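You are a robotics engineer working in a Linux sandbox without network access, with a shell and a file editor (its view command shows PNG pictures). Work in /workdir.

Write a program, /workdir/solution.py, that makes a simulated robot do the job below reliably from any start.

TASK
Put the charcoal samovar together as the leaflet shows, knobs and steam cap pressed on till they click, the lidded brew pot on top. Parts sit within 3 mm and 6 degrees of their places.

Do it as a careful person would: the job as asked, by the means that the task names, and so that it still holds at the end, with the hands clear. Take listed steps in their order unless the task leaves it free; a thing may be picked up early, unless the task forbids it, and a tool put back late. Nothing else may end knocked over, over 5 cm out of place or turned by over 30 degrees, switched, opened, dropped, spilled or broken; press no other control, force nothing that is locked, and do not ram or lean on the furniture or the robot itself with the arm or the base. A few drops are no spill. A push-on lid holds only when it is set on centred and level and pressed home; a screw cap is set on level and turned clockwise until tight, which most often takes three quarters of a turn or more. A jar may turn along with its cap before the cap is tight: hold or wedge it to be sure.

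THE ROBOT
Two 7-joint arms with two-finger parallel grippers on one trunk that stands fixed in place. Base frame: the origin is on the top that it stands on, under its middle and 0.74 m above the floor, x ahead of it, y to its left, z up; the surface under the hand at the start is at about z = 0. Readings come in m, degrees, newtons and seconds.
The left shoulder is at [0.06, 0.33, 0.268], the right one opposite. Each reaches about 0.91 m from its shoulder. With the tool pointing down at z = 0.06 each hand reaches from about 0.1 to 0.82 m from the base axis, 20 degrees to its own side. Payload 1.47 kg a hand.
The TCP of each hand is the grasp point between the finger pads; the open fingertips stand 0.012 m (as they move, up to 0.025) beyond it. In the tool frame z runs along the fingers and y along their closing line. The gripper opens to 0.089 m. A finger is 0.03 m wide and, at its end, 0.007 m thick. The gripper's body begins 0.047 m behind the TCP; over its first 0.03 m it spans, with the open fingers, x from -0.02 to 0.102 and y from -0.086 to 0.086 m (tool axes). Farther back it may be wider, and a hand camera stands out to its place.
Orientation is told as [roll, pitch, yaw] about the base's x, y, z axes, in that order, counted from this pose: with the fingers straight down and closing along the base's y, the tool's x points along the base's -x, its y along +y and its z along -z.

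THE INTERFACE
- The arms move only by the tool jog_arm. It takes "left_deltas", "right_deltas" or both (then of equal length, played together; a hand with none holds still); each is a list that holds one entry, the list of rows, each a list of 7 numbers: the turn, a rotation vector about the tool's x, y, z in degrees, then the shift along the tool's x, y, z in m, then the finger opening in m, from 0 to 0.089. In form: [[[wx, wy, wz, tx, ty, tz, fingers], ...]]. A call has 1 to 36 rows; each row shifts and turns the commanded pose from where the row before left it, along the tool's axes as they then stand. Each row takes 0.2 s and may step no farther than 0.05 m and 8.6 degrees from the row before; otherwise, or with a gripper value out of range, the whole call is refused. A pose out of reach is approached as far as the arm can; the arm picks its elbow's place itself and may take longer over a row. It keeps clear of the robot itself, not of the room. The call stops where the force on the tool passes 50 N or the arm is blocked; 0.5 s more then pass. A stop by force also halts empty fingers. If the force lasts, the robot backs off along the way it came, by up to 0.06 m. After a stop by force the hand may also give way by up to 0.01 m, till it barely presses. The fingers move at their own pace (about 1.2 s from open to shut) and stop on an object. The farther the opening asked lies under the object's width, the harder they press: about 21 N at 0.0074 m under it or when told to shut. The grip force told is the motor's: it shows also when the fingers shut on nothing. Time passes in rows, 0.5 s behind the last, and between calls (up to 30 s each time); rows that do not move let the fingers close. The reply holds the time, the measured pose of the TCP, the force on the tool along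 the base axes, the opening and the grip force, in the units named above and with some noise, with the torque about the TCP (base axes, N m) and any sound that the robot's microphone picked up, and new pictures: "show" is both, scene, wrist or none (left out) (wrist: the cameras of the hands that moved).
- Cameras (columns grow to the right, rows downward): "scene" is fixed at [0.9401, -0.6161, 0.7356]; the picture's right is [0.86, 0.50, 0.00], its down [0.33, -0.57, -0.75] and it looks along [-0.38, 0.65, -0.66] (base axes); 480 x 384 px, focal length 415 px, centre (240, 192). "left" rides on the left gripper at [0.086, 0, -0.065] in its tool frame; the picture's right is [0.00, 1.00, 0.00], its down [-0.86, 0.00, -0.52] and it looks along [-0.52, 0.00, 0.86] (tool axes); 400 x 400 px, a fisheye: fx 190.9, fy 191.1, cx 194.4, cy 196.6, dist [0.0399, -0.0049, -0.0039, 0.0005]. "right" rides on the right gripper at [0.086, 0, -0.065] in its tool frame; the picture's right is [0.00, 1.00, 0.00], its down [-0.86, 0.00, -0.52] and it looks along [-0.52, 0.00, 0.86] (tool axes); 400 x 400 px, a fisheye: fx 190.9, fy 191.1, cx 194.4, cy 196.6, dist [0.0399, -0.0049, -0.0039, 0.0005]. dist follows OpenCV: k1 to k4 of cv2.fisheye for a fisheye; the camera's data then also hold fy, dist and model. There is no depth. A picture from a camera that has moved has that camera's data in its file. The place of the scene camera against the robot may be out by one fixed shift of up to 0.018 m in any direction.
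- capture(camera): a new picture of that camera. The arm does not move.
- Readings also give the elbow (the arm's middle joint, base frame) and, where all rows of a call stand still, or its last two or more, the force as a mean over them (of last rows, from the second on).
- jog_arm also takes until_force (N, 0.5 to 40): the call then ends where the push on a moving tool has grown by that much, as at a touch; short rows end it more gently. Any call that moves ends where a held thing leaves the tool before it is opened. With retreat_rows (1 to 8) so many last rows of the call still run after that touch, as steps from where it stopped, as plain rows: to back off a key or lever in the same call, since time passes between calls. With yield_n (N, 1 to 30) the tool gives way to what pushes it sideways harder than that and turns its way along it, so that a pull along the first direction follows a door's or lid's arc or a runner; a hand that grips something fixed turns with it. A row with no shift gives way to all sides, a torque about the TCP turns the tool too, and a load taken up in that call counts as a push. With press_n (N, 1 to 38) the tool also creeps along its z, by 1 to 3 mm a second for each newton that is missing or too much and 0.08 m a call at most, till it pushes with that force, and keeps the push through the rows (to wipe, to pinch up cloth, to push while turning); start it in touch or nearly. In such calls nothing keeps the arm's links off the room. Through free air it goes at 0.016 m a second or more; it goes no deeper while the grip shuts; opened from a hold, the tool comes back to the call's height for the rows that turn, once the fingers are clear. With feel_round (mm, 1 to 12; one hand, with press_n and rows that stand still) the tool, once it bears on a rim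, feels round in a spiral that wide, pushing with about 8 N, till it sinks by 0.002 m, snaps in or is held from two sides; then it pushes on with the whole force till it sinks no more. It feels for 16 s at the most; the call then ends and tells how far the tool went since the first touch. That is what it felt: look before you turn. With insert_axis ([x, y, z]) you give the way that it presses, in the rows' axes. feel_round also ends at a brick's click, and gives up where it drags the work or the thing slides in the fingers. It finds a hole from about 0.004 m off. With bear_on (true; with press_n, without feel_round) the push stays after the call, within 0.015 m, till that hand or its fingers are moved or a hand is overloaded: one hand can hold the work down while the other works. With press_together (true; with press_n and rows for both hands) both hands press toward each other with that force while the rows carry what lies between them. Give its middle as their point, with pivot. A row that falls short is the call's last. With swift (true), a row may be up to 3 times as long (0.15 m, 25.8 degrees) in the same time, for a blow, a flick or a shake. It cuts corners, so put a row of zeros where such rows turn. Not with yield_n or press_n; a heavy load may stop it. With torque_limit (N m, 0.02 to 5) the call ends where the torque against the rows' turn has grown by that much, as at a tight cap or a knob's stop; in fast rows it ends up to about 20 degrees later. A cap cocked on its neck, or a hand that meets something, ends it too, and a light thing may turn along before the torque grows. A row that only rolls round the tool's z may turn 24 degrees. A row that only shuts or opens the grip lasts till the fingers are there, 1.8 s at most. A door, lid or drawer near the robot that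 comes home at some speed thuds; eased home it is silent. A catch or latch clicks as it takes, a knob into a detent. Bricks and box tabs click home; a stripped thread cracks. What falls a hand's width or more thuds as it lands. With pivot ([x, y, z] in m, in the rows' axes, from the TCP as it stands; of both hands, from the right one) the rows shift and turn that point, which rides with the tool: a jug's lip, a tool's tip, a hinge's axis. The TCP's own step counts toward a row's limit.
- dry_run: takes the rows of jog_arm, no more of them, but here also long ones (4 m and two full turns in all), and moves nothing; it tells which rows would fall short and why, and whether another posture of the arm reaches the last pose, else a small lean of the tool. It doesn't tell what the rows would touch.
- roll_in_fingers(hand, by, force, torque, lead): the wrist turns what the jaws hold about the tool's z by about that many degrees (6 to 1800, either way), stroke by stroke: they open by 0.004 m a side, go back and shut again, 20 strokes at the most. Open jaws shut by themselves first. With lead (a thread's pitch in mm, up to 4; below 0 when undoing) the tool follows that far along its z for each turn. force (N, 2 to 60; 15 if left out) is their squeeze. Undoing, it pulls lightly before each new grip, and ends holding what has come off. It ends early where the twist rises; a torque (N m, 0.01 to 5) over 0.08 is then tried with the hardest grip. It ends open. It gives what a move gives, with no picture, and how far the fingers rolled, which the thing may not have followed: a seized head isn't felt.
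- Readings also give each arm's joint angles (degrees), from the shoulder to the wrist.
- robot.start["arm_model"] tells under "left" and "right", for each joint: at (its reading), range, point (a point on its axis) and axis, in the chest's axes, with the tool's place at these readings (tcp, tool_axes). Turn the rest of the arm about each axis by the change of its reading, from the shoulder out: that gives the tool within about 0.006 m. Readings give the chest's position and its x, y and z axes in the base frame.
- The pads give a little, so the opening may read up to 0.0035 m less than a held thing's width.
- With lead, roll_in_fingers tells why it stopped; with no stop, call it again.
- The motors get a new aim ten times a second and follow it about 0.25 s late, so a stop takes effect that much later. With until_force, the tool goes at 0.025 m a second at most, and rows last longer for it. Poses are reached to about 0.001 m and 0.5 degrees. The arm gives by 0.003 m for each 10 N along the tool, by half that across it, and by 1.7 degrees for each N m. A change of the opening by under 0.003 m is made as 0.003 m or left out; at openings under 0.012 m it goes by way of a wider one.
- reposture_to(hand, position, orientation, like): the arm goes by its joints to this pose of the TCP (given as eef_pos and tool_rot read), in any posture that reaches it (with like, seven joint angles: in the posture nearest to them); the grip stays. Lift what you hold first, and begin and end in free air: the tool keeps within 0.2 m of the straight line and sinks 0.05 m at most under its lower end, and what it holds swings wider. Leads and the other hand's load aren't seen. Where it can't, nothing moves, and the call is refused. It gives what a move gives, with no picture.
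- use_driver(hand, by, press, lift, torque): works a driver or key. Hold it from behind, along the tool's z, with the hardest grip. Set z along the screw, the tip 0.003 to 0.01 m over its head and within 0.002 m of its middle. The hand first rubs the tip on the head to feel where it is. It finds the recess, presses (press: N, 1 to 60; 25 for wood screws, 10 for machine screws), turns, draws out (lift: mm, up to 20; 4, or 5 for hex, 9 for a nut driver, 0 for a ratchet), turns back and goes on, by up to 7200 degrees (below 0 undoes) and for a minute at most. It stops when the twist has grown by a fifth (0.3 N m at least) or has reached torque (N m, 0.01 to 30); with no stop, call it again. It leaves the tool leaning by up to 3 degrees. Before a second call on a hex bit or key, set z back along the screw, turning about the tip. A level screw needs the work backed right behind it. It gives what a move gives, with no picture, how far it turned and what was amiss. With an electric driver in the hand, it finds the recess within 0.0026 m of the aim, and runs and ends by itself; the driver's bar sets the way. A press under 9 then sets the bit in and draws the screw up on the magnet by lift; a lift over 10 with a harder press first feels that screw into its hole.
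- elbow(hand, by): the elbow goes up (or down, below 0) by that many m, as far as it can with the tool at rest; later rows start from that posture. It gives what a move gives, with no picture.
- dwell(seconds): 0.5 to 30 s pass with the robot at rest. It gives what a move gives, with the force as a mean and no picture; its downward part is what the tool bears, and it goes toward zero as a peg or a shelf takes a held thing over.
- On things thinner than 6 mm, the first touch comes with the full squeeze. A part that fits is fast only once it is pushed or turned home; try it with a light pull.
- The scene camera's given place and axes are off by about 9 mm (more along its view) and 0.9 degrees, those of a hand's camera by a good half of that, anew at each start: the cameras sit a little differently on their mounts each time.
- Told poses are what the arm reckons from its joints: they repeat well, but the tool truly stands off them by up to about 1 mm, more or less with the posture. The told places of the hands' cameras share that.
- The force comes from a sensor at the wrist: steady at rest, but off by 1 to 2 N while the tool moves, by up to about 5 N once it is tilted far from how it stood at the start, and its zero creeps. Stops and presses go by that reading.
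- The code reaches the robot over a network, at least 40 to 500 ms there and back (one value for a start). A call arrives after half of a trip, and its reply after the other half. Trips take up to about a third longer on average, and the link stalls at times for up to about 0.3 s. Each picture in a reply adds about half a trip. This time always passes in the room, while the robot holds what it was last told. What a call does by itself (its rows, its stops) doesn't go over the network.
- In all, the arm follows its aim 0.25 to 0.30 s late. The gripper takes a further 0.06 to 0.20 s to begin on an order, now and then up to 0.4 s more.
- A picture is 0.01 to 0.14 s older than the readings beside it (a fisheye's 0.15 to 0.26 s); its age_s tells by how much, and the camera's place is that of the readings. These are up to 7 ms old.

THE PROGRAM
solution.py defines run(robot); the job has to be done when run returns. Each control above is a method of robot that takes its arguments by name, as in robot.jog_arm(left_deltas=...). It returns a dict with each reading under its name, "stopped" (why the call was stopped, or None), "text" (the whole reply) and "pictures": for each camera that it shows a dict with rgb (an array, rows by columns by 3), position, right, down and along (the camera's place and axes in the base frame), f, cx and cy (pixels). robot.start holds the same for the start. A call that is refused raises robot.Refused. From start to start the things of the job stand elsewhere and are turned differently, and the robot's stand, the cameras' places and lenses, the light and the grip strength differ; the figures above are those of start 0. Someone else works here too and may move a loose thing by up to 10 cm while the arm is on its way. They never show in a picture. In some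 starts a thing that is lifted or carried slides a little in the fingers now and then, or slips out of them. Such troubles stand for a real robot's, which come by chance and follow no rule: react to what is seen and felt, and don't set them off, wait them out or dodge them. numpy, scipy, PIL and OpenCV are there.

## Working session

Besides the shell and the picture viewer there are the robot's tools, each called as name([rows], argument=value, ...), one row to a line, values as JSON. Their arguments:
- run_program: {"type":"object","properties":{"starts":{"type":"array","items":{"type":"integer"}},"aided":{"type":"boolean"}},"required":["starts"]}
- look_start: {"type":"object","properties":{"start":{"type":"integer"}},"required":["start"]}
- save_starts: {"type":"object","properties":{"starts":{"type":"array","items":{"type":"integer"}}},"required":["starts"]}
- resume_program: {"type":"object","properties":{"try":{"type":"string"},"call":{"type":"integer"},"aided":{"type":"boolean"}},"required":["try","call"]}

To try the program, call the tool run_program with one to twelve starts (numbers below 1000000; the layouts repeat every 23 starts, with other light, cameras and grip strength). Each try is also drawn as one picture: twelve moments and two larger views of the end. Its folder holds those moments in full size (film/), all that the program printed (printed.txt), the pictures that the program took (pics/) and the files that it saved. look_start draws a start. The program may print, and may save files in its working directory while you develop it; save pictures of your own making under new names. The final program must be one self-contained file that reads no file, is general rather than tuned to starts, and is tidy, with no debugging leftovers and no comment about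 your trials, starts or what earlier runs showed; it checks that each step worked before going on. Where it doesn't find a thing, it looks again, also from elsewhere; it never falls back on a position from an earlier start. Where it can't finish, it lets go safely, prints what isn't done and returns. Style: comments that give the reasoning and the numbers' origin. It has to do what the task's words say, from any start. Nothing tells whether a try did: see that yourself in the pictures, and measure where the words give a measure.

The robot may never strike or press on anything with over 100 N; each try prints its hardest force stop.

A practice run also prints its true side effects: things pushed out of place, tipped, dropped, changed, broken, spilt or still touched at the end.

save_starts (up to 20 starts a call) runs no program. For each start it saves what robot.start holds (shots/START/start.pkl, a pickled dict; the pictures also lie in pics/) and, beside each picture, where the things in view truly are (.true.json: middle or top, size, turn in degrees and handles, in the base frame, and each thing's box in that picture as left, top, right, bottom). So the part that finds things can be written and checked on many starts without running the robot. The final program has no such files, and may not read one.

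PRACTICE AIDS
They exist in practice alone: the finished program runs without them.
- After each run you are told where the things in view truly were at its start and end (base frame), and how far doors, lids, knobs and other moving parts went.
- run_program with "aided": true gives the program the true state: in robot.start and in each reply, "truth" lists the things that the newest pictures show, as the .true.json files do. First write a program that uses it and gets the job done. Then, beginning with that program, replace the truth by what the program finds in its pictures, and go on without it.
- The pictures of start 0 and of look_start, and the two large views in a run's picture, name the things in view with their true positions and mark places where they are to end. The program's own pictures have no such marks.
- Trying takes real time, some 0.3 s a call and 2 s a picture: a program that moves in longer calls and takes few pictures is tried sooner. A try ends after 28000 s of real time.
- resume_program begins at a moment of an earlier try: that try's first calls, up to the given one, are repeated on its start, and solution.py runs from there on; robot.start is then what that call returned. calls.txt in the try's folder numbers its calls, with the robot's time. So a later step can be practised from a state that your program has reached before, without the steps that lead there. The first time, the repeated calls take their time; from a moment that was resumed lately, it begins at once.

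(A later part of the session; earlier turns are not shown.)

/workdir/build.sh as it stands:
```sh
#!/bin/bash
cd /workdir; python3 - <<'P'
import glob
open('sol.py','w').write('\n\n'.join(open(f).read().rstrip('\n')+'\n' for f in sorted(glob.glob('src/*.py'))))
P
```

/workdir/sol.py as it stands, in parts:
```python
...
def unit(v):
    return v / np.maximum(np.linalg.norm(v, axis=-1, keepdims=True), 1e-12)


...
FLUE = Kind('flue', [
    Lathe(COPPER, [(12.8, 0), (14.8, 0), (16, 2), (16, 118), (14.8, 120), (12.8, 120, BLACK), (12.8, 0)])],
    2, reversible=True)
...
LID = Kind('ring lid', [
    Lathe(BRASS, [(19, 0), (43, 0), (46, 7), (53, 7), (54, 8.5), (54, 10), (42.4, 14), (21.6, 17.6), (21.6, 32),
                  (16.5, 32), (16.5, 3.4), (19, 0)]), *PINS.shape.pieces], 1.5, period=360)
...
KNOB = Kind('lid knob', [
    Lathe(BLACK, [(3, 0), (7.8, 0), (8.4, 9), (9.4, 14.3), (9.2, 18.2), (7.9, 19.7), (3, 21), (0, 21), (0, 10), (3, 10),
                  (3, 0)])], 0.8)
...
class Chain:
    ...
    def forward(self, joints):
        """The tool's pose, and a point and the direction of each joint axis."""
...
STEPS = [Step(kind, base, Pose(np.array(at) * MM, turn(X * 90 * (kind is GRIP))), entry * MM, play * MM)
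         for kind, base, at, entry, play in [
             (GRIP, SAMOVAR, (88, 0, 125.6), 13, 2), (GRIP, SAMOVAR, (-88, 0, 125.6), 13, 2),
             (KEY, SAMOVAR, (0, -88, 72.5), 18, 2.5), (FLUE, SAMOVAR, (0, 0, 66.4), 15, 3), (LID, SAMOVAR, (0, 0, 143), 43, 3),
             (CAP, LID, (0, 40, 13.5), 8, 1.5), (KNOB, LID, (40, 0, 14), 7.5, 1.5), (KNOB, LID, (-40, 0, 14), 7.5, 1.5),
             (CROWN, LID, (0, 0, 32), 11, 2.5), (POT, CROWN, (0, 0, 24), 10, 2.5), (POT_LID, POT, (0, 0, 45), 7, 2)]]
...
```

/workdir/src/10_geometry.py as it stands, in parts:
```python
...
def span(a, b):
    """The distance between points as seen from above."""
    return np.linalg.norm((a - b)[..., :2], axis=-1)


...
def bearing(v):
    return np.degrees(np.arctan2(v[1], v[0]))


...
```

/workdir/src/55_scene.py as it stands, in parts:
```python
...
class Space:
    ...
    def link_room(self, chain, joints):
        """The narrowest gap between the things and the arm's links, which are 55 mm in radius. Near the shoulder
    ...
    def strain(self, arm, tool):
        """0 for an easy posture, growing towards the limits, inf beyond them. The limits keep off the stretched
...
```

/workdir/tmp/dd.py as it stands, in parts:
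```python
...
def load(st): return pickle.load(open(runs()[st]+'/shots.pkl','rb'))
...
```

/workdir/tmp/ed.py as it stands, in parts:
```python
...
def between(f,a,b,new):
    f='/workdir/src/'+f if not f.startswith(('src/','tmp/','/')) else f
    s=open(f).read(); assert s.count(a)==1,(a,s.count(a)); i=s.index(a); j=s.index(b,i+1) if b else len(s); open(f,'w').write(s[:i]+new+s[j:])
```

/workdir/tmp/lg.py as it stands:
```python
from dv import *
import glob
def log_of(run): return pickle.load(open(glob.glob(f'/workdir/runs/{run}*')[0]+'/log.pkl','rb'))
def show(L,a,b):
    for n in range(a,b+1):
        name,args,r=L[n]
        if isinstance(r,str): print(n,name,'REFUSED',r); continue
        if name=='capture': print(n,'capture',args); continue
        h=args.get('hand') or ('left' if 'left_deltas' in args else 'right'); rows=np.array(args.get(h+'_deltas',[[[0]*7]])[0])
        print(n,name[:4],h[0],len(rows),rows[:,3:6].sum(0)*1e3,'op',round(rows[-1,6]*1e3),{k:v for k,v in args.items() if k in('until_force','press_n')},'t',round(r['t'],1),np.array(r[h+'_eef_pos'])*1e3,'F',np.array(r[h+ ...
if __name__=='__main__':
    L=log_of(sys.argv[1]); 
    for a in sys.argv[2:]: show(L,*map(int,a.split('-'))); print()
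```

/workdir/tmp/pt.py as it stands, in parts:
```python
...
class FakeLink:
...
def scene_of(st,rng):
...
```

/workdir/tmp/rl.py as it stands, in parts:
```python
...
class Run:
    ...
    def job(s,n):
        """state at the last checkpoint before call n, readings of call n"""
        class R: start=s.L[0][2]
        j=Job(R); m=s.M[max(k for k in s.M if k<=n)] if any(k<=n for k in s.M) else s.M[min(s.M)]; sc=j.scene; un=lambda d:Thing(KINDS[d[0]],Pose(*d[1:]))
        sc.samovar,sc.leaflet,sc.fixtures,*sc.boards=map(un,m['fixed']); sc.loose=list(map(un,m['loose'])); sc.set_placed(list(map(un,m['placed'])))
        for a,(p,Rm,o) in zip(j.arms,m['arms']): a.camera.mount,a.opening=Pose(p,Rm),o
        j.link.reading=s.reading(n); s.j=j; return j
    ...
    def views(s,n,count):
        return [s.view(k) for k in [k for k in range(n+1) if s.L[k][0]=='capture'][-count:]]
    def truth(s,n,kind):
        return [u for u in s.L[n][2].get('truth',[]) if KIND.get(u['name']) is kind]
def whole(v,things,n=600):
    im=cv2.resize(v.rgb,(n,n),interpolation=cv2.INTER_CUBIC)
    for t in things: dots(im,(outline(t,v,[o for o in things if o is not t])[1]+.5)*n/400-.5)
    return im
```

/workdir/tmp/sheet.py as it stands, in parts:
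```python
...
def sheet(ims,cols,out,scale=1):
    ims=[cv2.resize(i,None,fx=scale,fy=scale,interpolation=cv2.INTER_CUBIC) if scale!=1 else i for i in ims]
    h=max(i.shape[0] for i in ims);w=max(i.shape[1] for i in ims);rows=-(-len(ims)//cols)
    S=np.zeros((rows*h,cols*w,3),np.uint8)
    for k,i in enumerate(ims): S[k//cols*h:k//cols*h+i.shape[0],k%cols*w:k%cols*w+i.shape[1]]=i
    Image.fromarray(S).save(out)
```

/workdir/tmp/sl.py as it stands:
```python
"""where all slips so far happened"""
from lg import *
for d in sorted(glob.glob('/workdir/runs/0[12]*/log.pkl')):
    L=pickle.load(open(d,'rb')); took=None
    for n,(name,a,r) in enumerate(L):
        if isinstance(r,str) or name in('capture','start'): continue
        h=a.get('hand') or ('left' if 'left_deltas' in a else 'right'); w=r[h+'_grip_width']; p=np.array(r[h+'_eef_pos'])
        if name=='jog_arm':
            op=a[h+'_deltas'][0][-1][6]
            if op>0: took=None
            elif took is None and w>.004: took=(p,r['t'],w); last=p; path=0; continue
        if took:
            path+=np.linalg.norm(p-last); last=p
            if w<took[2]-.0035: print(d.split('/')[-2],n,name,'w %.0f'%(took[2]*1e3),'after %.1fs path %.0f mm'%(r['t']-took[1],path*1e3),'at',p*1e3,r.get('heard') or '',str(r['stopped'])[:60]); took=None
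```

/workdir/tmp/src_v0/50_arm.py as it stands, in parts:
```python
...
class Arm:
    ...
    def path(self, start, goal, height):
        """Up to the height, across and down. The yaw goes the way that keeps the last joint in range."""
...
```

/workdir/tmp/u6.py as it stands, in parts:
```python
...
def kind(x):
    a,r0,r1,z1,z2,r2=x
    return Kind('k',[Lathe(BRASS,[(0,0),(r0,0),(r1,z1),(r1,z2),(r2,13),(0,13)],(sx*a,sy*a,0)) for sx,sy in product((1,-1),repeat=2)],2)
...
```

View /workdir/tmp/a.png

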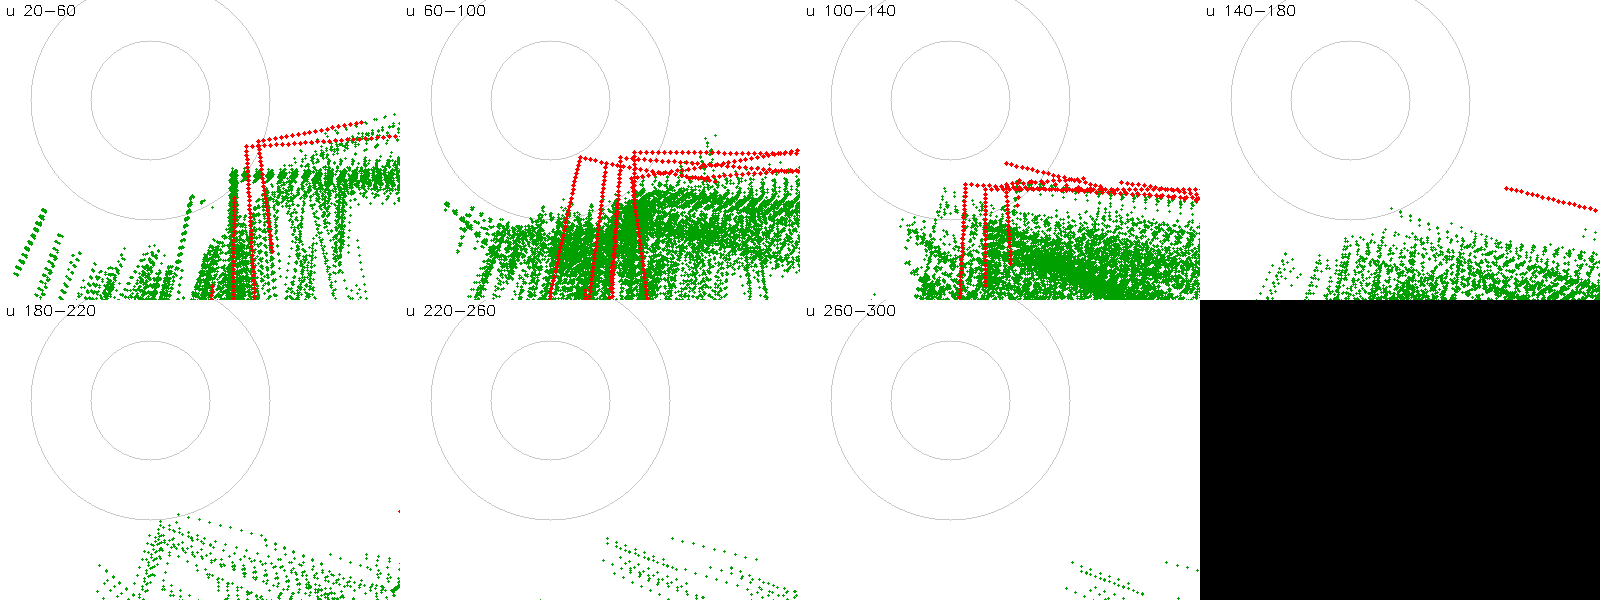

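```bash
cd /workdir; ./py -c "
from pt import *
for st in range(23):
    r=FakeLink(st).reading
    u=[u for c in('scene','left','right') for u in json.load(open(f'shots/{st}/pics/000_{c}.true.json'))['things'] if u['name']=='samovar leaflet'][0]
    print(st,r['chest position'],u['centre'],u['size'],u['yaw'],u['tilt'])
"; tail -12 runs/020_start18/printed.txt | cut -c1-200; ls runs/020_start18 runs/020_start18/film; cat runs/020_start18/calls.txt | cut -c1-200 | head -40
```

```text
0 [-0.0001, -0.0, 0.2679] [0.2, -0.03, 0.133] [0.42, 0.193, 0.265] 92.0 0
1 [-0.0001, 0.0001, 0.2681] [0.246, -0.042, 0.133] [0.42, 0.193, 0.265] 90.0 0
2 [-0.0002, 0.0002, 0.2678] [0.225, -0.021, 0.133] [0.42, 0.193, 0.265] 84.0 0
3 [0.0001, 0.0, 0.2681] [0.192, -0.014, 0.133] [0.42, 0.193, 0.265] 82.0 0
4 [-0.0001, 0.0, 0.2679] [0.198, -0.011, 0.133] [0.42, 0.193, 0.265] 93.0 0
5 [-0.0001, 0.0, 0.268] [0.216, -0.008, 0.133] [0.42, 0.193, 0.265] 100.0 0
6 [-0.0001, -0.0, 0.2681] [0.223, -0.002, 0.133] [0.42, 0.193, 0.265] 100.0 0
7 [0.0, 0.0, 0.2682] [0.2, -0.038, 0.133] [0.42, 0.193, 0.265] 90.0 0
8 [-0.0001, 0.0001, 0.268] [0.198, -0.03, 0.133] [0.42, 0.193, 0.265] 89.0 0
9 [0.0, -0.0002, 0.268] [0.186, -0.039, 0.133] [0.42, 0.193, 0.265] 88.0 0
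10 [-0.0001, -0.0, 0.2681] [0.188, -0.057, 0.133] [0.42, 0.193, 0.265] 86.0 0
11 [0.0, -0.0001, 0.2682] [0.213, -0.051, 0.133] [0.42, 0.193, 0.265] 98.0 0
12 [-0.0001, -0.0002, 0.2679] [0.186, -0.004, 0.133] [0.42, 0.193, 0.265] 88.0 0
13 [-0.0, 0.0, 0.268] [0.2, -0.044, 0.133] [0.42, 0.193, 0.265] 96.0 0
14 [0.0002, 0.0001, 0.268] [0.213, -0.047, 0.133] [0.42, 0.193, 0.265] 86.0 0
15 [0.0, 0.0, 0.268] [0.196, -0.037, 0.133] [0.42, 0.193, 0.265] 91.0 0
16 [0.0001, -0.0, 0.2679] [0.213, -0.059, 0.133] [0.42, 0.193, 0.265] 91.0 0
17 [0.0001, 0.0001, 0.268] [0.208, -0.026, 0.133] [0.42, 0.193, 0.265] 102.0 0
18 [0.0001, 0.0002, 0.2679] [0.238, -0.1, 0.133] [0.42, 0.193, 0.265] 87.0 0
19 [0.0001, 0.0001, 0.2679] [0.212, -0.046, 0.133] [0.42, 0.193, 0.265] 83.0 0
20 [-0.0, -0.0001, 0.2679] [0.191, -0.005, 0.133] [0.42, 0.193, 0.265] 90.0 0
21 [0.0, 0.0001, 0.268] [0.197, -0.039, 0.133] [0.42, 0.193, 0.265] 96.0 0
22 [-0.0, 0.0, 0.2681] [0.19, -0.035, 0.133] [0.42, 0.193, 0.265] 97.0 0
FREE right 25 [23.7, 69.9, 2.9, 45.5, -3.5, 34.4, 0.9]
FREE right 40 [39.4, 70.2, 1.4, 44.8, -2.2, 35.1, 0.7]
FREE left 25 [24.5, 70.1, 1.0, 44.8, -1.2, 35.0, 0.5]
FREE left 40 [39.7, 69.8, 0.7, 45.4, -1.4, 34.6, 0.6]
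Traceback (most recent call last):
  File "solution.py", line 2089, in run
    raise RuntimeError("probe only")
RuntimeError: probe only
runs/020_start18:
calls.txt
film
film.png
pics
printed.txt
solution.py

runs/020_start18/film:
00_0s.png
01_12s.png
02_30s.png
03_42s.png
04_54s.png
05_71s.png
06_84s.png
07_103s.png
08_116s.png
09_132s.png
10_156s.png
11_167s.png
1 3.0 s reposture_to
2 6.0 s reposture_to
3 8.5 s reposture_to
4 10.1 s jog_arm
5 11.8 s jog_arm
6 13.4 s jog_arm
7 15.1 s jog_arm
8 16.7 s jog_arm
9 18.3 s jog_arm
10 20.4 s reposture_to
11 21.4 s reposture_to
12 23.9 s jog_arm
13 25.5 s jog_arm
14 27.1 s jog_arm
15 28.8 s jog_arm
16 30.4 s jog_arm
17 32.0 s jog_arm
18 33.0 s jog_arm
19 35.0 s reposture_to
20 36.0 s reposture_to
21 38.4 s jog_arm
22 40.0 s jog_arm
23 41.7 s jog_arm
24 43.3 s jog_arm
25 44.9 s jog_arm
26 46.5 s jog_arm
27 48.5 s jog_arm
28 50.6 s reposture_to
29 51.5 s reposture_to
30 54.0 s jog_arm
31 55.6 s jog_arm
32 57.2 s jog_arm
33 58.9 s jog_arm
34 60.5 s jog_arm
35 62.1 s jog_arm
36 63.8 s jog_arm
37 65.7 s jog_arm
38 67.1 s reposture_to
39 68.9 s reposture_to
40 71.3 s jog_arm
```

```bash
cd /workdir; ./py tmp/sl.py 2>&1 | cut -c1-220 | tail -40; sed -n '/^\[ 324/,$p' runs/025_start87/printed.txt | head -40 | cut -c1-200
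```

```text
017_start39 305 jog_arm w 43 after 4.0s path 153 mm at [457.6 112.5 206.4] thud stopped in row 9 (right hand): the held thing left the tool;
017_start39 455 jog_arm w 19 after 10.2s path 386 mm at [ 550.9 -329.8   98.1]  stopped in row 9 (right hand): the held thing left the tool;
021_start36 177 reposture_to w 18 after 6.7s path 257 mm at [ 502.  -140.3  210. ] thud stopped (right hand): the held thing left the tool; the comm
021_start36 580 jog_arm w 58 after 3.9s path 83 mm at [384.  348.4 131. ]  stopped in row 5 (left hand): the held thing left the tool; 
024_start87 193 jog_arm w 32 after 3.6s path 98 mm at [ 466.4 -260.6  163.9]  stopped in row 6 (right hand): the held thing left the tool;
024_start87 420 jog_arm w 18 after 20.5s path 554 mm at [ 552.7 -335.5   77.5]  stopped in row 18 (right hand): the held thing left the tool
024_start87 581 jog_arm w 18 after 28.0s path 531 mm at [ 551.5 -335.1  112.7]  stopped in row 9 (right hand): the held thing left the tool;
024_start87 668 jog_arm w 32 after 3.5s path 84 mm at [ 574.7 -352.1  148.3]  stopped in row 5 (right hand): the held thing left the tool;
024_start87 711 jog_arm w 6 after 18.3s path 425 mm at [ 543.1 -358.4   91.7]  stopped in row 1 (right hand): the held thing left the tool;
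024_start87 818 jog_arm w 18 after 16.6s path 320 mm at [ 589.5 -375.    70.9]  stopped in row 14 (right hand): the held thing left the tool
024_start88 447 reposture_to w 20 after 7.5s path 174 mm at [ 532.1 -187.5  180.3] thud stopped (right hand): the held thing left the tool; the comm
025_start73 69 reposture_to w 18 after 7.6s path 417 mm at [626.7   7.5 212.3] thud stopped (right hand): the held thing left the tool; the comm
025_start87 266 jog_arm w 31 after 3.9s path 123 mm at [ 534.7 -239.3  252.4]  stopped in row 8 (right hand): the held thing left the tool;
025_start87 324 reposture_to w 42 after 9.2s path 437 mm at [544.8  71.2 268.2]  stopped (left hand): the held thing left the tool; the comma
[ 324   676s] -- step 4 ring lid
[ 336   706s] examine ring lid [558.4  37.4  56. ] merit 0.01 d[  13.4  -35.6 -113. ] tilt 98.7/33 yaw-109.3
Trying again: the ring lid is not found.
[ 362   758s] -- step 4 ring lid
[ 375   789s] SOUGHT ring lid [ 568.9 -385.9   34.3]
[ 382   808s] examine ring lid [ 618.5 -389.6   55.6] merit 0.00 d[  73.5 -462.6 -113.4] tilt 79.4/33 yaw-9.0
Trying again: the ring lid is not found.
[ 438   900s] REFOUND [560.9  23.7   0. ] [[0.36, 4106.17], [0.41, 353.09]] d[45.1 33.1  0. ] yaw179.3
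[ 438   900s]    REVIEW brew pot [607.1 383.5  36.4] tilt 1
[ 438   900s]    REVIEW crown [393.9 413.3  27. ] tilt 2
[ 438   900s]    REVIEW pot lid [490.6 391.5  23.1] tilt 0
[ 438   900s]    REVIEW lid knob [ 472.5 -150.2   18.4] tilt 4
[ 438   900s]    REVIEW lid knob [ 725.2 -433.5    7.8] tilt 84
[ 438   900s]    REVIEW steam cap [ 597.2 -259.9   17.4] tilt 4
[ 438   900s] -- step 4 ring lid
Trying again: the ring lid is not found.
[ 464   962s] -- step 4 ring lid
Trying again: the ring lid is not found.
[ 490  1013s] -- step 4 ring lid
Trying again: the ring lid is not found.
[ 549  1122s] REFOUND [560.5  24.1   0. ] [[0.43, 4369.4], [0.47, 411.0]] d[-1.6  0.6  0. ] yaw-0.4
[ 549  1122s]    REVIEW brew pot [607.3 383.4  36.3] tilt 1
[ 549  1122s]    REVIEW crown [393.6 413.3  26.7] tilt 1
[ 549  1122s]    REVIEW pot lid [490.7 391.6  22.8] tilt 1
[ 549  1122s]    REVIEW lid knob [ 473.4 -150.8   19.8] tilt 177
[ 549  1122s]    REVIEW lid knob [ 725.2 -433.4    9.4] tilt 87
[ 549  1122s]    REVIEW steam cap [ 597.5 -260.6   18. ] tilt 4
[ 549  1122s] -- step 4 ring lid
Trying again: the ring lid is not found.
[ 575  1187s] -- step 4 ring lid
Trying again: the ring lid is not found.
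[ 601  1237s] -- step 4 ring lid
Trying again: the ring lid is not found.
[ 659  1345s] REFOUND [561.   23.8  -0. ] [[0.43, 4164.04], [0.38, 370.16]] d[-1.   0.2 -0. ] yaw-0.1
[ 659  1345s]    REVIEW brew pot [607.  383.7  36.6] tilt 1
[ 659  1345s]    REVIEW crown [393.8 413.5  27.1] tilt 2
[ 659  1345s]    REVIEW pot lid [490.5 391.9  23. ] tilt 0
[ 659  1345s]    REVIEW lid knob [ 472.8 -150.4   19.2] tilt 1
[ 659  1345s]    REVIEW lid knob [ 725.7 -433.6    8.1] tilt 86
[ 659  1345s]    REVIEW steam cap [ 597.5 -260.3   17.3] tilt 3
```

```bash
cd /workdir; cat > tmp/h1.py <<'EOF'
from rl import *
np.set_printoptions(precision=1,suppress=True)
r=Run('025_start87'); j=r.job(325); sc=j.scene
print([(p.kind.name,p.middle*1e3) for p in sc.loose]); print(r.truth(336,LID),r.truth(336,FLUE)); 
for n in range(300,440):
    if r.L[n][0]=='capture':
        t=r.truth(n,KNOB)
        if len(t)==2: print(n,[u['centre'] for u in t]); break
caps=[n for n in range(325,440) if r.L[n][0]=='capture']; print(caps)
v=r.views(336,3)+r.views(438,3); sheet([whole(x,[sc.samovar],500) for x in v],3,'tmp/a.png')
EOF
./py tmp/h1.py
```

```text
[('brew pot', array([607.4, 383.6,  36.2])), ('crown', array([393.5, 413.7,  25.9])), ('pot lid', array([490.4, 391.9,  22.6])), ('lid knob', array([ 472.8, -150.5,   19.2])), ('lid knob', array([ 725.4, -433.4,    9. ])), ('steam cap', array([ 597.3, -260.4,   18. ])), ('ring lid', array([544.1,  70.3,  16.7]))]
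[{'name': 'ring lid', 'centre': [0.545, 0.073, 0.169], 'size': [0.108, 0.108, 0.032], 'yaw': -15.0, 'tilt': 33, 'foot_top_z': [0.115, 0.222]}] [{'name': 'copper flue', 'centre': [0.564, 0.019, 0.127], 'size': [0.032, 0.032, 0.12], 'yaw': -111.0, 'tilt': 5, 'foot_top_z': [0.065, 0.189]}]
300 [[0.725, -0.433, 0.009], [0.474, -0.151, 0.021]]
[328, 332, 336, 339, 341, 343, 345, 347, 349, 352, 354, 356, 358, 360, 362, 365, 367, 369, 371, 373, 375, 378, 380, 382, 384, 386, 388, 390, 392, 394, 397, 399, 401, 403, 405, 407, 409, 411, 413, 415, 417, 419, 422, 424, 426, 428, 430, 432, 434, 436, 438]
```

View /workdir/tmp/a.png

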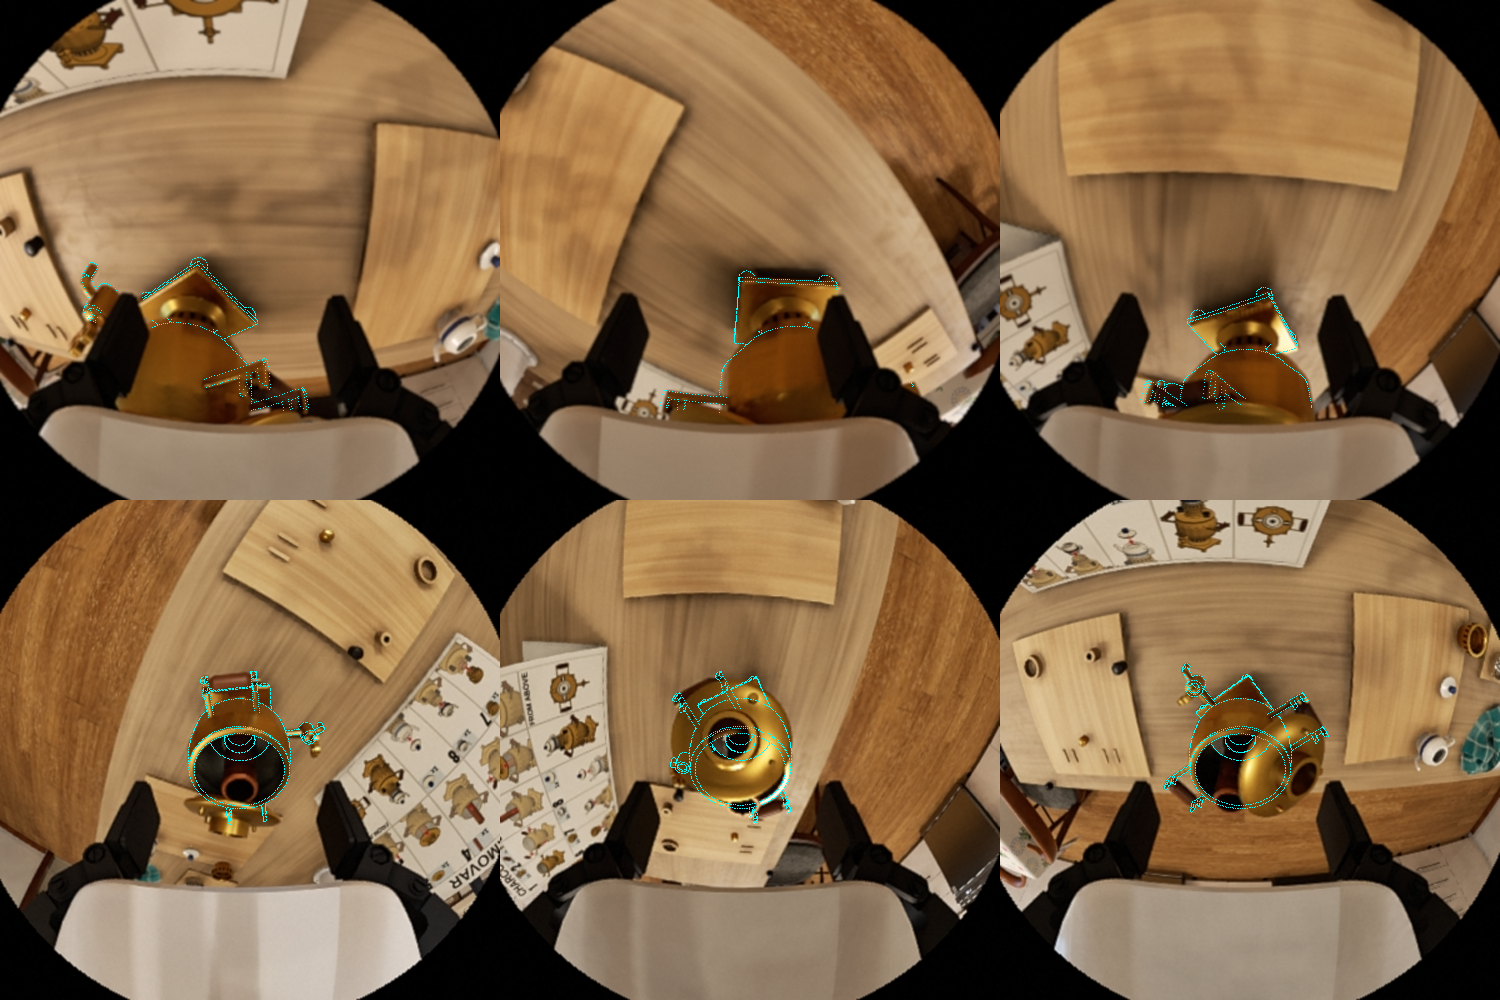

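```bash
cd /workdir; ./py -c "
from pt import *
np.set_printoptions(precision=0,suppress=True,linewidth=200)
for st in range(23):
    sc=scene_of(st,np.random.default_rng(0)); S=sc.samovar.pose
    out=[]
    for step in STEPS[:3]:
        seat=(S@step.place).p
        for p in sc.loose:
            if p.kind is step.kind:
                t=np.linspace(0,1,50)[:,None]; out.append(int(1e3*span(p.middle*(1-t)+seat*t,S.p).min()))
    print(st,S.p[:2]*1e3,round(bearing(S.R[:,0])),out)
"; cat src/10_geometry.py | head -120
```

```text
0 [477.   5.] -123 [87, 87, 56, 36, 51]
1 [600. -60.] -124 [87, 87, 1, 6, 75]
2 [582.  32.] 159 [72, 47, 88, 88, 2]
3 [614. -49.] 144 [65, 57, 87, 87, 50]
4 [558.  69.] 94 [1, 19, 87, 87, 59]
5 [570.  89.] -21 [88, 82, 75, 86, 88]
6 [572. -28.] -29 [79, 88, 85, 73, 87]
7 [526. -52.] -133 [77, 87, 83, 6, 7]
8 [616.  16.] -94 [87, 87, 45, 23, 87]
9 [614. -37.] -99 [88, 88, 1, 10, 87]
10 [506. -76.] -15 [84, 88, 84, 47, 87]
11 [497.  39.] 90 [36, 2, 88, 88, 74]
12 [495.  85.] 30 [49, 71, 88, 88, 88]
13 [649. -22.] -2 [87, 56, 77, 88, 88]
14 [544. -23.] -54 [88, 88, 61, 27, 87]
15 [625.  -6.] -19 [83, 80, 78, 88, 87]
16 [572. -80.] -81 [88, 88, 5, 2, 87]
17 [487.  15.] -168 [87, 83, 71, 85, 21]
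18 [562.  23.] -55 [88, 88, 21, 40, 87]
19 [591.  46.] 99 [20, 47, 88, 88, 55]
20 [548. -12.] -84 [87, 87, 8, 22, 87]
21 [490. -56.] 100 [18, 17, 87, 87, 80]
22 [471. -49.] -83 [87, 87, 21, 32, 49]
"""Puts the charcoal samovar together in the leaflet's order: grips and tap key, flue, ring lid, steam cap and knobs,
crown, brew pot and its lid.

Every thing has a solid model. The hand cameras find it by its colours and place it by its edges, after their mounts
have been corrected on the samovar. A planner picks the arm and the grasp; a part that is tipped over or badly placed
is first put down somewhere better. Each part is lined up by pictures, lowered till it touches, and then checked: by
sight, or by its click. Whatever goes amiss makes the program look again and repeat the step.

Lengths are in m and angles in degrees, unless a comment or the factor MM says otherwise.
"""

from collections import Counter, namedtuple
from copy import copy
from functools import cache, cached_property
from itertools import pairwise, product

import cv2
import numpy as np
from scipy import ndimage
from scipy.spatial import KDTree
from scipy.spatial.transform import Rotation

MM = 0.001
X, Y, Z = np.eye(3)


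# ---------------------------------------------------------------- geometry

def unit(v):
    return v / np.maximum(np.linalg.norm(v, axis=-1, keepdims=True), 1e-12)


def turn(vector):
    """Rotation matrix of a rotation vector in degrees."""
    return cv2.Rodrigues(np.radians(np.asarray(vector, float)))[0]


def turn_of(matrix):
    """Rotation vector, in degrees, of a rotation matrix."""
    return Rotation.from_matrix(matrix).as_rotvec(degrees=True)


def angle(a, b):
    return np.degrees(np.arccos(np.clip(unit(a) @ unit(b), -1, 1)))


def span(a, b):
    """The distance between points as seen from above."""
    return np.linalg.norm((a - b)[..., :2], axis=-1)


def heading(degrees):
    return turn(Z * degrees) @ X


def bearing(v):
    return np.degrees(np.arctan2(v[1], v[0]))


def swing(a, b):
    """The shortest rotation that takes direction a to direction b."""
    axis = np.cross(a, b)
    if np.linalg.norm(axis) < 1e-9:
        axis = np.cross(a, X if abs(a[0]) < 0.9 else Y)
    return turn(unit(axis) * angle(a, b))


class Pose:
    """A rigid placement: rotation R, then shift p."""

    def __init__(self, p=(0, 0, 0), R=np.eye(3)):
        self.p, self.R = np.array(p, float), np.array(R, float)

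    def __matmul__(self, other):
        return Pose(self(other.p), self.R @ other.R)

    def __call__(self, points):
        return np.asarray(points, float) @ self.R.T + self.p

    @property
    def inv(self):
        return Pose(-self.p @ self.R, self.R.T)

    @property
    def axis(self):
        return self.R[:, 2]

    def shifted(self, by):
        return Pose(self.p + by, self.R)

    def nudged(self, step, about=(0, 0, 0)):
        """Shifted by step[:3] and turned by step[3:], in the outer frame's axes, about a point of its own."""
        R = turn(step[3:]) @ self.R
        return Pose(self(about) + step[:3] - R @ about, R)


# ---------------------------------------------------------------- solid models

WOOD, BRASS, BLACK, BROWN, COPPER, WHITE, BLUE, TIN, FLOOR = range(9)


class Lathe:
    """A solid of revolution. The profile is (radius, height) in mm, counterclockwise round the material;
    a third entry changes the material from that corner on."""

    def __init__(self, material, profile, at=(0, 0, 0), axis=Z):
        self.frame = Pose(np.array(at) * MM, swing(Z, unit(np.array(axis, float))))
        self.corners = np.array([c[:2] for c in profile]) * MM
        self.materials = []
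        for corner in profile[:-1]:
            material = corner[2] if len(corner) > 2 else material
            self.materials.append(material)

    def moved(self, pose):
        lathe = copy(self)
        lathe.frame = pose @ self.frame
        return lathe


class Prism:
```

```bash
cd /workdir; cat > tmp/e1.py <<'EOF'
import sys; sys.path.insert(0,'tmp')
from ed import *
between('src/55_scene.py','    def link_room(self, chain, joints):','    def strain(self, arm, tool):','''    def link_room(self, chain, joints):
        """The narrowest gap between the things and the arm's links, which are 55 mm in radius. The first 15 cm of the
        upper arm are thicker and bulge inward by 5 cm. That counts from 52 degrees of the second joint on, where
        they can come down on the leaflet's edge."""
        tall, slack = self.points[self.tall], self.slack[self.tall]
        _, points, axes = chain.forward(joints)

        def gap(a, b, radius):
            off = tall - a
            off -= np.clip(off @ (b - a) / ((b - a) @ (b - a)), 0, 1)[:, None] * (b - a)
            return (np.linalg.norm(off, axis=1) - slack - radius).min(initial=1)

        along, inward = 0.15 * unit(points[2] - points[0]), -0.05 * np.sign(axes[1, 1]) * chain.side * axes[1]
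        thick = min(gap(root, root + along, 0.068) for root in (points[0], points[0] + inward))
        return min(max(thick, (52 - joints[1]) * 0.003), *(gap(a, b, 0.055) for a, b in pairwise(points[[0, 2, 3, 4, 6]])))

''')
EOF
cat tmp/ed.py; ./py tmp/e1.py; ./build.sh; ./py tmp/g1.py | grep -v "strain inf"
```

```text
def sub(f,a,b):
    f='/workdir/src/'+f if not f.startswith(('src/','tmp/','/')) else f
    s=open(f).read(); assert s.count(a)==1,(f,a,s.count(a)); open(f,'w').write(s.replace(a,b))
def between(f,a,b,new):
    f='/workdir/src/'+f if not f.startswith(('src/','tmp/','/')) else f
    s=open(f).read(); assert s.count(a)==1,(a,s.count(a)); i=s.index(a); j=s.index(b,i+1) if b else len(s); open(f,'w').write(s[:i]+new+s[j:])
[0.7 0.  0. ] [ 0.8 -0.6 -0. ]
left Counter({'floor': 2592, 'reach': 140}) 68
  strain 0.6 access 0.2 lean 20 w 18 link 8 [ 24.1  54.3   0.   74.8  10.4  32.2 -24.3]
right Counter({'floor': 2592, 'reach': 152}) 56
  strain 1.4 access 0.0 lean 30 w 55 link 7 [ 27.1  55.1   0.   77.7  30.8  22.1 -48.6]
  strain 1.4 access 0.0 lean 30 w 55 link 7 [ 27.1  55.1   0.   77.7  30.8  22.1 131.4]
  strain 2.7 access 0.0 lean 40 w 55 link 2 [ 28.6  53.8   0.   81.6  64.5  14.8 -80.1]
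  strain 2.7 access 0.0 lean 40 w 55 link 2 [ 28.6  53.9   0.   81.3  63.7  14.9 100.8]
```

```bash
cd /workdir; cat > tmp/e1.py <<'EOF'
import sys; sys.path.insert(0,'tmp')
from ed import *
between('src/55_scene.py','    def link_room(self, chain, joints):','    def strain(self, arm, tool):','''    def link_room(self, chain, joints):
        """The narrowest gap between the things and the arm's links, which are 55 mm in radius. The first 15 cm of the
        upper arm are thicker and bulge inward, as touches on the leaflet's edge tell; they come down that far only
        with the second joint beyond 52 degrees."""
        tall, slack = self.points[self.tall], self.slack[self.tall]
        _, points, axes = chain.forward(joints)

        def gap(a, b, radius):
            off = tall - a
            off -= np.clip(off @ (b - a) / ((b - a) @ (b - a)), 0, 1)[:, None] * (b - a)
            return (np.linalg.norm(off, axis=1) - slack - radius).min(initial=1)

        root = points[0] - 0.035 * np.sign(axes[1, 1]) * chain.side * axes[1]
        bulge = max(gap(root, root + 0.15 * unit(points[2] - points[0]), 0.075), (52 - joints[1]) * 0.003)
        return min(bulge, *(gap(a, b, 0.055) for a, b in pairwise(points[[0, 2, 3, 4, 6]])))

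''')
EOF
./py tmp/e1.py; ./build.sh; ./py tmp/g1.py | grep -v "strain inf"; sed -n 120,267p src/10_geometry.py
```

```text
[0.7 0.  0. ] [ 0.8 -0.6 -0. ]
left Counter({'floor': 2592, 'reach': 140}) 68
  strain 0.7 access 0.2 lean 20 w 18 link 7 [ 24.1  54.3   0.   74.8  10.4  32.2 -24.3]
right Counter({'floor': 2592, 'reach': 152}) 56
  strain 1.8 access 0.0 lean 30 w 55 link 2 [ 27.1  55.1   0.   77.7  30.8  22.1 -48.6]
  strain 1.9 access 0.0 lean 30 w 55 link 2 [ 27.1  55.1   0.   77.7  30.8  22.1 131.4]
  strain 2.7 access 0.0 lean 40 w 55 link 2 [ 28.6  53.8   0.   81.6  64.5  14.8 -80.1]
  strain 2.7 access 0.0 lean 40 w 55 link 2 [ 28.6  53.9   0.   81.3  63.7  14.9 100.8]
class Prism:
    """A convex quadrangle (x, z in mm) drawn out from y0 to y1, then turned by R."""

    def __init__(self, material, polygon, y0, y1, R=np.eye(3)):
        self.material = material
        self.ends = [np.array([(x, y, z) for x, z in polygon]) * MM @ R.T for y in (y0, y1)]
        along = unit(self.ends[1][0] - self.ends[0][0])
        sides = unit(np.cross(along, np.roll(self.ends[0], -1, 0) - self.ends[0]))
        sides *= np.sign(((self.ends[0] - self.ends[0].mean(0)) * sides).sum(1))[:, None]
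        self.normals = np.vstack([sides, -along, along])
        self.offsets = (self.normals * np.vstack([self.ends[0], self.ends[0][0], self.ends[1][0]])).sum(1)
        near, far = self.ends
        self.faces = [(near[k - 1], near[k], far[k], far[k - 1]) for k in (1, 2, 3, 0)] + self.ends


def rod(material, radius, start, end):
    axis = np.subtract(end, start)
    length = np.linalg.norm(axis)
    return Lathe(material, [(0, 0), (radius, 0), (radius, length), (0, length)], start, axis)


def block(material, low, high):
    return Prism(material, [(low[0], low[2]), (high[0], low[2]), (high[0], high[2]), (low[0], high[2])],
                 low[1], high[1])


def spread(length, spacing, least=1):
    """Evenly spaced fractions of a line, none at its ends."""
    n = max(least, int(length / spacing + 0.37))
    return (np.arange(n) + 0.5) / n


class Shape:
    """A union of lathes and prisms that can tell its edges from a viewpoint and be hit by rays."""

    def __init__(self, pieces, spacing=1.5):
        self.pieces, self.spacing = pieces, spacing * MM
        self.prisms = [p for p in pieces if isinstance(p, Prism)]
        cones, rims = [], []
        for lathe in pieces:
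            if isinstance(lathe, Lathe):
                self._add_lathe(lathe, cones, rims)
        for prism in self.prisms:
            self._add_prism(prism, rims)
        self.origins = np.array([c[0].p for c in cones]).reshape(-1, 3)
        self.frames = np.array([c[0].R for c in cones]).reshape(-1, 3, 3)
        self.starts, self.ends, self.slopes = (np.array([c[k] for c in cones]).reshape(-1, 2) for k in (1, 2, 3))
        self.materials = np.array([c[4] for c in cones] + [p.material for p in self.prisms])
        self.rims = [np.concatenate(column) for column in zip(*rims)]
        runs = [spread(np.linalg.norm(c[2] - c[1]), self.spacing) for c in cones]
        self.limb_cone = np.repeat(np.arange(len(cones)), [len(r) for r in runs]).astype(int)
        self.limb_run = np.concatenate(runs + [[]])

    def _add_lathe(self, lathe, cones, rims):
        steps = unit(np.diff(lathe.corners, axis=0))
        slopes = np.column_stack([steps[:, 1], -steps[:, 0]])
        for k, material in enumerate(lathe.materials):
            cones.append((lathe.frame, lathe.corners[k], lathe.corners[k + 1], slopes[k], material))
            r, z = lathe.corners[k]
            if r > 0:
                phi = 2 * np.pi * spread(2 * np.pi * r, self.spacing, 12)
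                out = np.column_stack([np.cos(phi), np.sin(phi), 0 * phi]) @ lathe.frame.R.T
                axis = lathe.frame.axis
                sharp = slopes[k] @ slopes[k - 1] < 0.8 or material != lathe.materials[k - 1]
                rims.append((lathe.frame.p + r * out + z * axis, np.cross(axis, out),
                             *(s[0] * out + s[1] * axis for s in (slopes[k - 1], slopes[k])),
                             np.full(len(phi), sharp)))

    def _add_prism(self, prism, rims):
        n = len(prism.ends[0])
        for k in range(n):
            lines = [(prism.ends[0][k], prism.ends[1][k], (k - 1) % n)]
            lines += [(prism.ends[e][k], prism.ends[e][(k + 1) % n], n + e) for e in (0, 1)]
            for a, b, other in lines:
                run = spread(np.linalg.norm(b - a), self.spacing)[:, None]
                ones = np.ones_like(run)
                rims.append((a + run * (b - a), ones * unit(b - a), ones * prism.normals[k],
                             ones * prism.normals[other], np.full(len(run), True)))

    def edges(self, eye):
        """Points, tangents and validity of all creases and contours, hidden ones included."""
        points, tangents, first, second, sharp = self.rims
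        front = [((eye - points) * normal).sum(1) > 0 for normal in (first, second)]
        found = [(points, tangents, (front[0] != front[1]) | (sharp & front[0]))]
        # On a cone the contour lies at the two azimuths where the normal is square to the line of sight.
        local = np.einsum('sij,si->sj', self.frames, eye - self.origins)
        cosine = (((self.slopes * self.starts).sum(1) - self.slopes[:, 1] * local[:, 2])
                  / (self.slopes[:, 0] * np.hypot(local[:, 0], local[:, 1]) + 1e-12))
        c = self.limb_cone
        step = (self.ends - self.starts)[c]
        place = self.starts[c] + self.limb_run[:, None] * step
        for side in (-1, 1):
            phi = np.arctan2(local[:, 1], local[:, 0]) + side * np.arccos(np.clip(cosine, -1, 1))
            out = (self.frames[:, :, 0] * np.cos(phi)[:, None] + self.frames[:, :, 1] * np.sin(phi)[:, None])[c]
            axis = self.frames[c, :, 2]
            found.append((self.origins[c] + place[:, :1] * out + place[:, 1:] * axis,
                          unit(step[:, :1] * out + step[:, 1:] * axis), np.abs(cosine[c]) < 1))
        return [np.concatenate(column) for column in zip(*found)]

    def cast(self, eye, rays):
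        """Distance to the first hit of each ray from the eye (inf for a miss), and the material there."""
        hits = []
        if len(self.origins):
            axes, off = self.frames[:, :, 2], eye - self.origins
            z0, dz = (off * axes).sum(1), rays @ axes.T
            a, b, c = 1 - dz * dz, rays @ off.T - z0 * dz, (off * off).sum(1) - z0 * z0
            nr, nz = self.slopes.T
            rest = (self.slopes * self.starts).sum(1) - nz * z0
            qa, qb = nr * nr * a - (nz * dz) ** 2, nr * nr * b + rest * nz * dz
            root = np.sqrt(np.maximum(qb * qb - qa * (nr * nr * c - rest * rest), 0))
            t = (-qb + np.array([-1, 1])[:, None, None] * root) / np.where(np.abs(qa) < 1e-14, 1e-14, qa)
            dr = np.sqrt(np.maximum((a * t + 2 * b) * t + c, 0)) - self.starts[:, 0]
            dh = z0 + t * dz - self.starts[:, 1]
            run = nr * dh - nz * dr
            good = (t > 0) & (np.abs(nr * dr + nz * dh) < 1e-6) & (run >= 0)
            good &= run <= np.linalg.norm(self.ends - self.starts, axis=1)
            hits.append(np.where(good, t, np.inf).min(0))
        for prism in self.prisms:
            speed = rays @ prism.normals.T + 1e-15
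            t = (prism.offsets - prism.normals @ eye) / speed
            enter, leave = np.where(speed < 0, t, 0).max(1), np.where(speed > 0, t, np.inf).min(1)
            hits.append(np.where((enter < leave) & (enter > 0), enter, np.inf)[:, None])
        hits = np.hstack(hits)
        distance = hits.min(1)
        return distance, np.where(np.isfinite(distance), self.materials[hits.argmin(1)], -1)

    def skin(self, spacing):
        """Points about that far apart on all faces, with their normals, areas and materials."""
        patches = []
        for origin, frame, start, end, slope, material in zip(self.origins, self.frames, self.starts, self.ends,
                                                              self.slopes, self.materials):
            length = np.linalg.norm(end - start)
            runs = spread(length, spacing)
            for k, (r, z) in enumerate(start + runs[:, None] * (end - start)):
                phi = 2 * np.pi * (spread(2 * np.pi * r, spacing, 4) + 0.382 * (k + len(patches)))
                out = np.column_stack([np.cos(phi), np.sin(phi), 0 * phi]) @ frame.T
                patches.append((origin + r * out + z * frame[:, 2], slope[0] * out + slope[1] * frame[:, 2],
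                                2 * np.pi * r * length / len(runs), material))
        for prism in self.prisms:
            for (a, b, c, d), normal in zip(prism.faces, prism.normals):
                u = spread(np.linalg.norm(b - a), spacing)[:, None, None]
                v = spread(np.linalg.norm(d - a), spacing)[None, :, None]
                points = ((1 - v) * (a + u * (b - a)) + v * (d + u * (c - d))).reshape(-1, 3)
                patches.append((points, np.tile(normal, (len(points), 1)),
                                np.linalg.norm(np.cross(c - a, d - b)) / 2, prism.material))
        counts = np.array([len(patch[0]) for patch in patches])
        points, normals, areas, materials = zip(*patches)
        return np.vstack(points), np.vstack(normals), np.repeat(areas / counts, counts), np.repeat(materials, counts)
```

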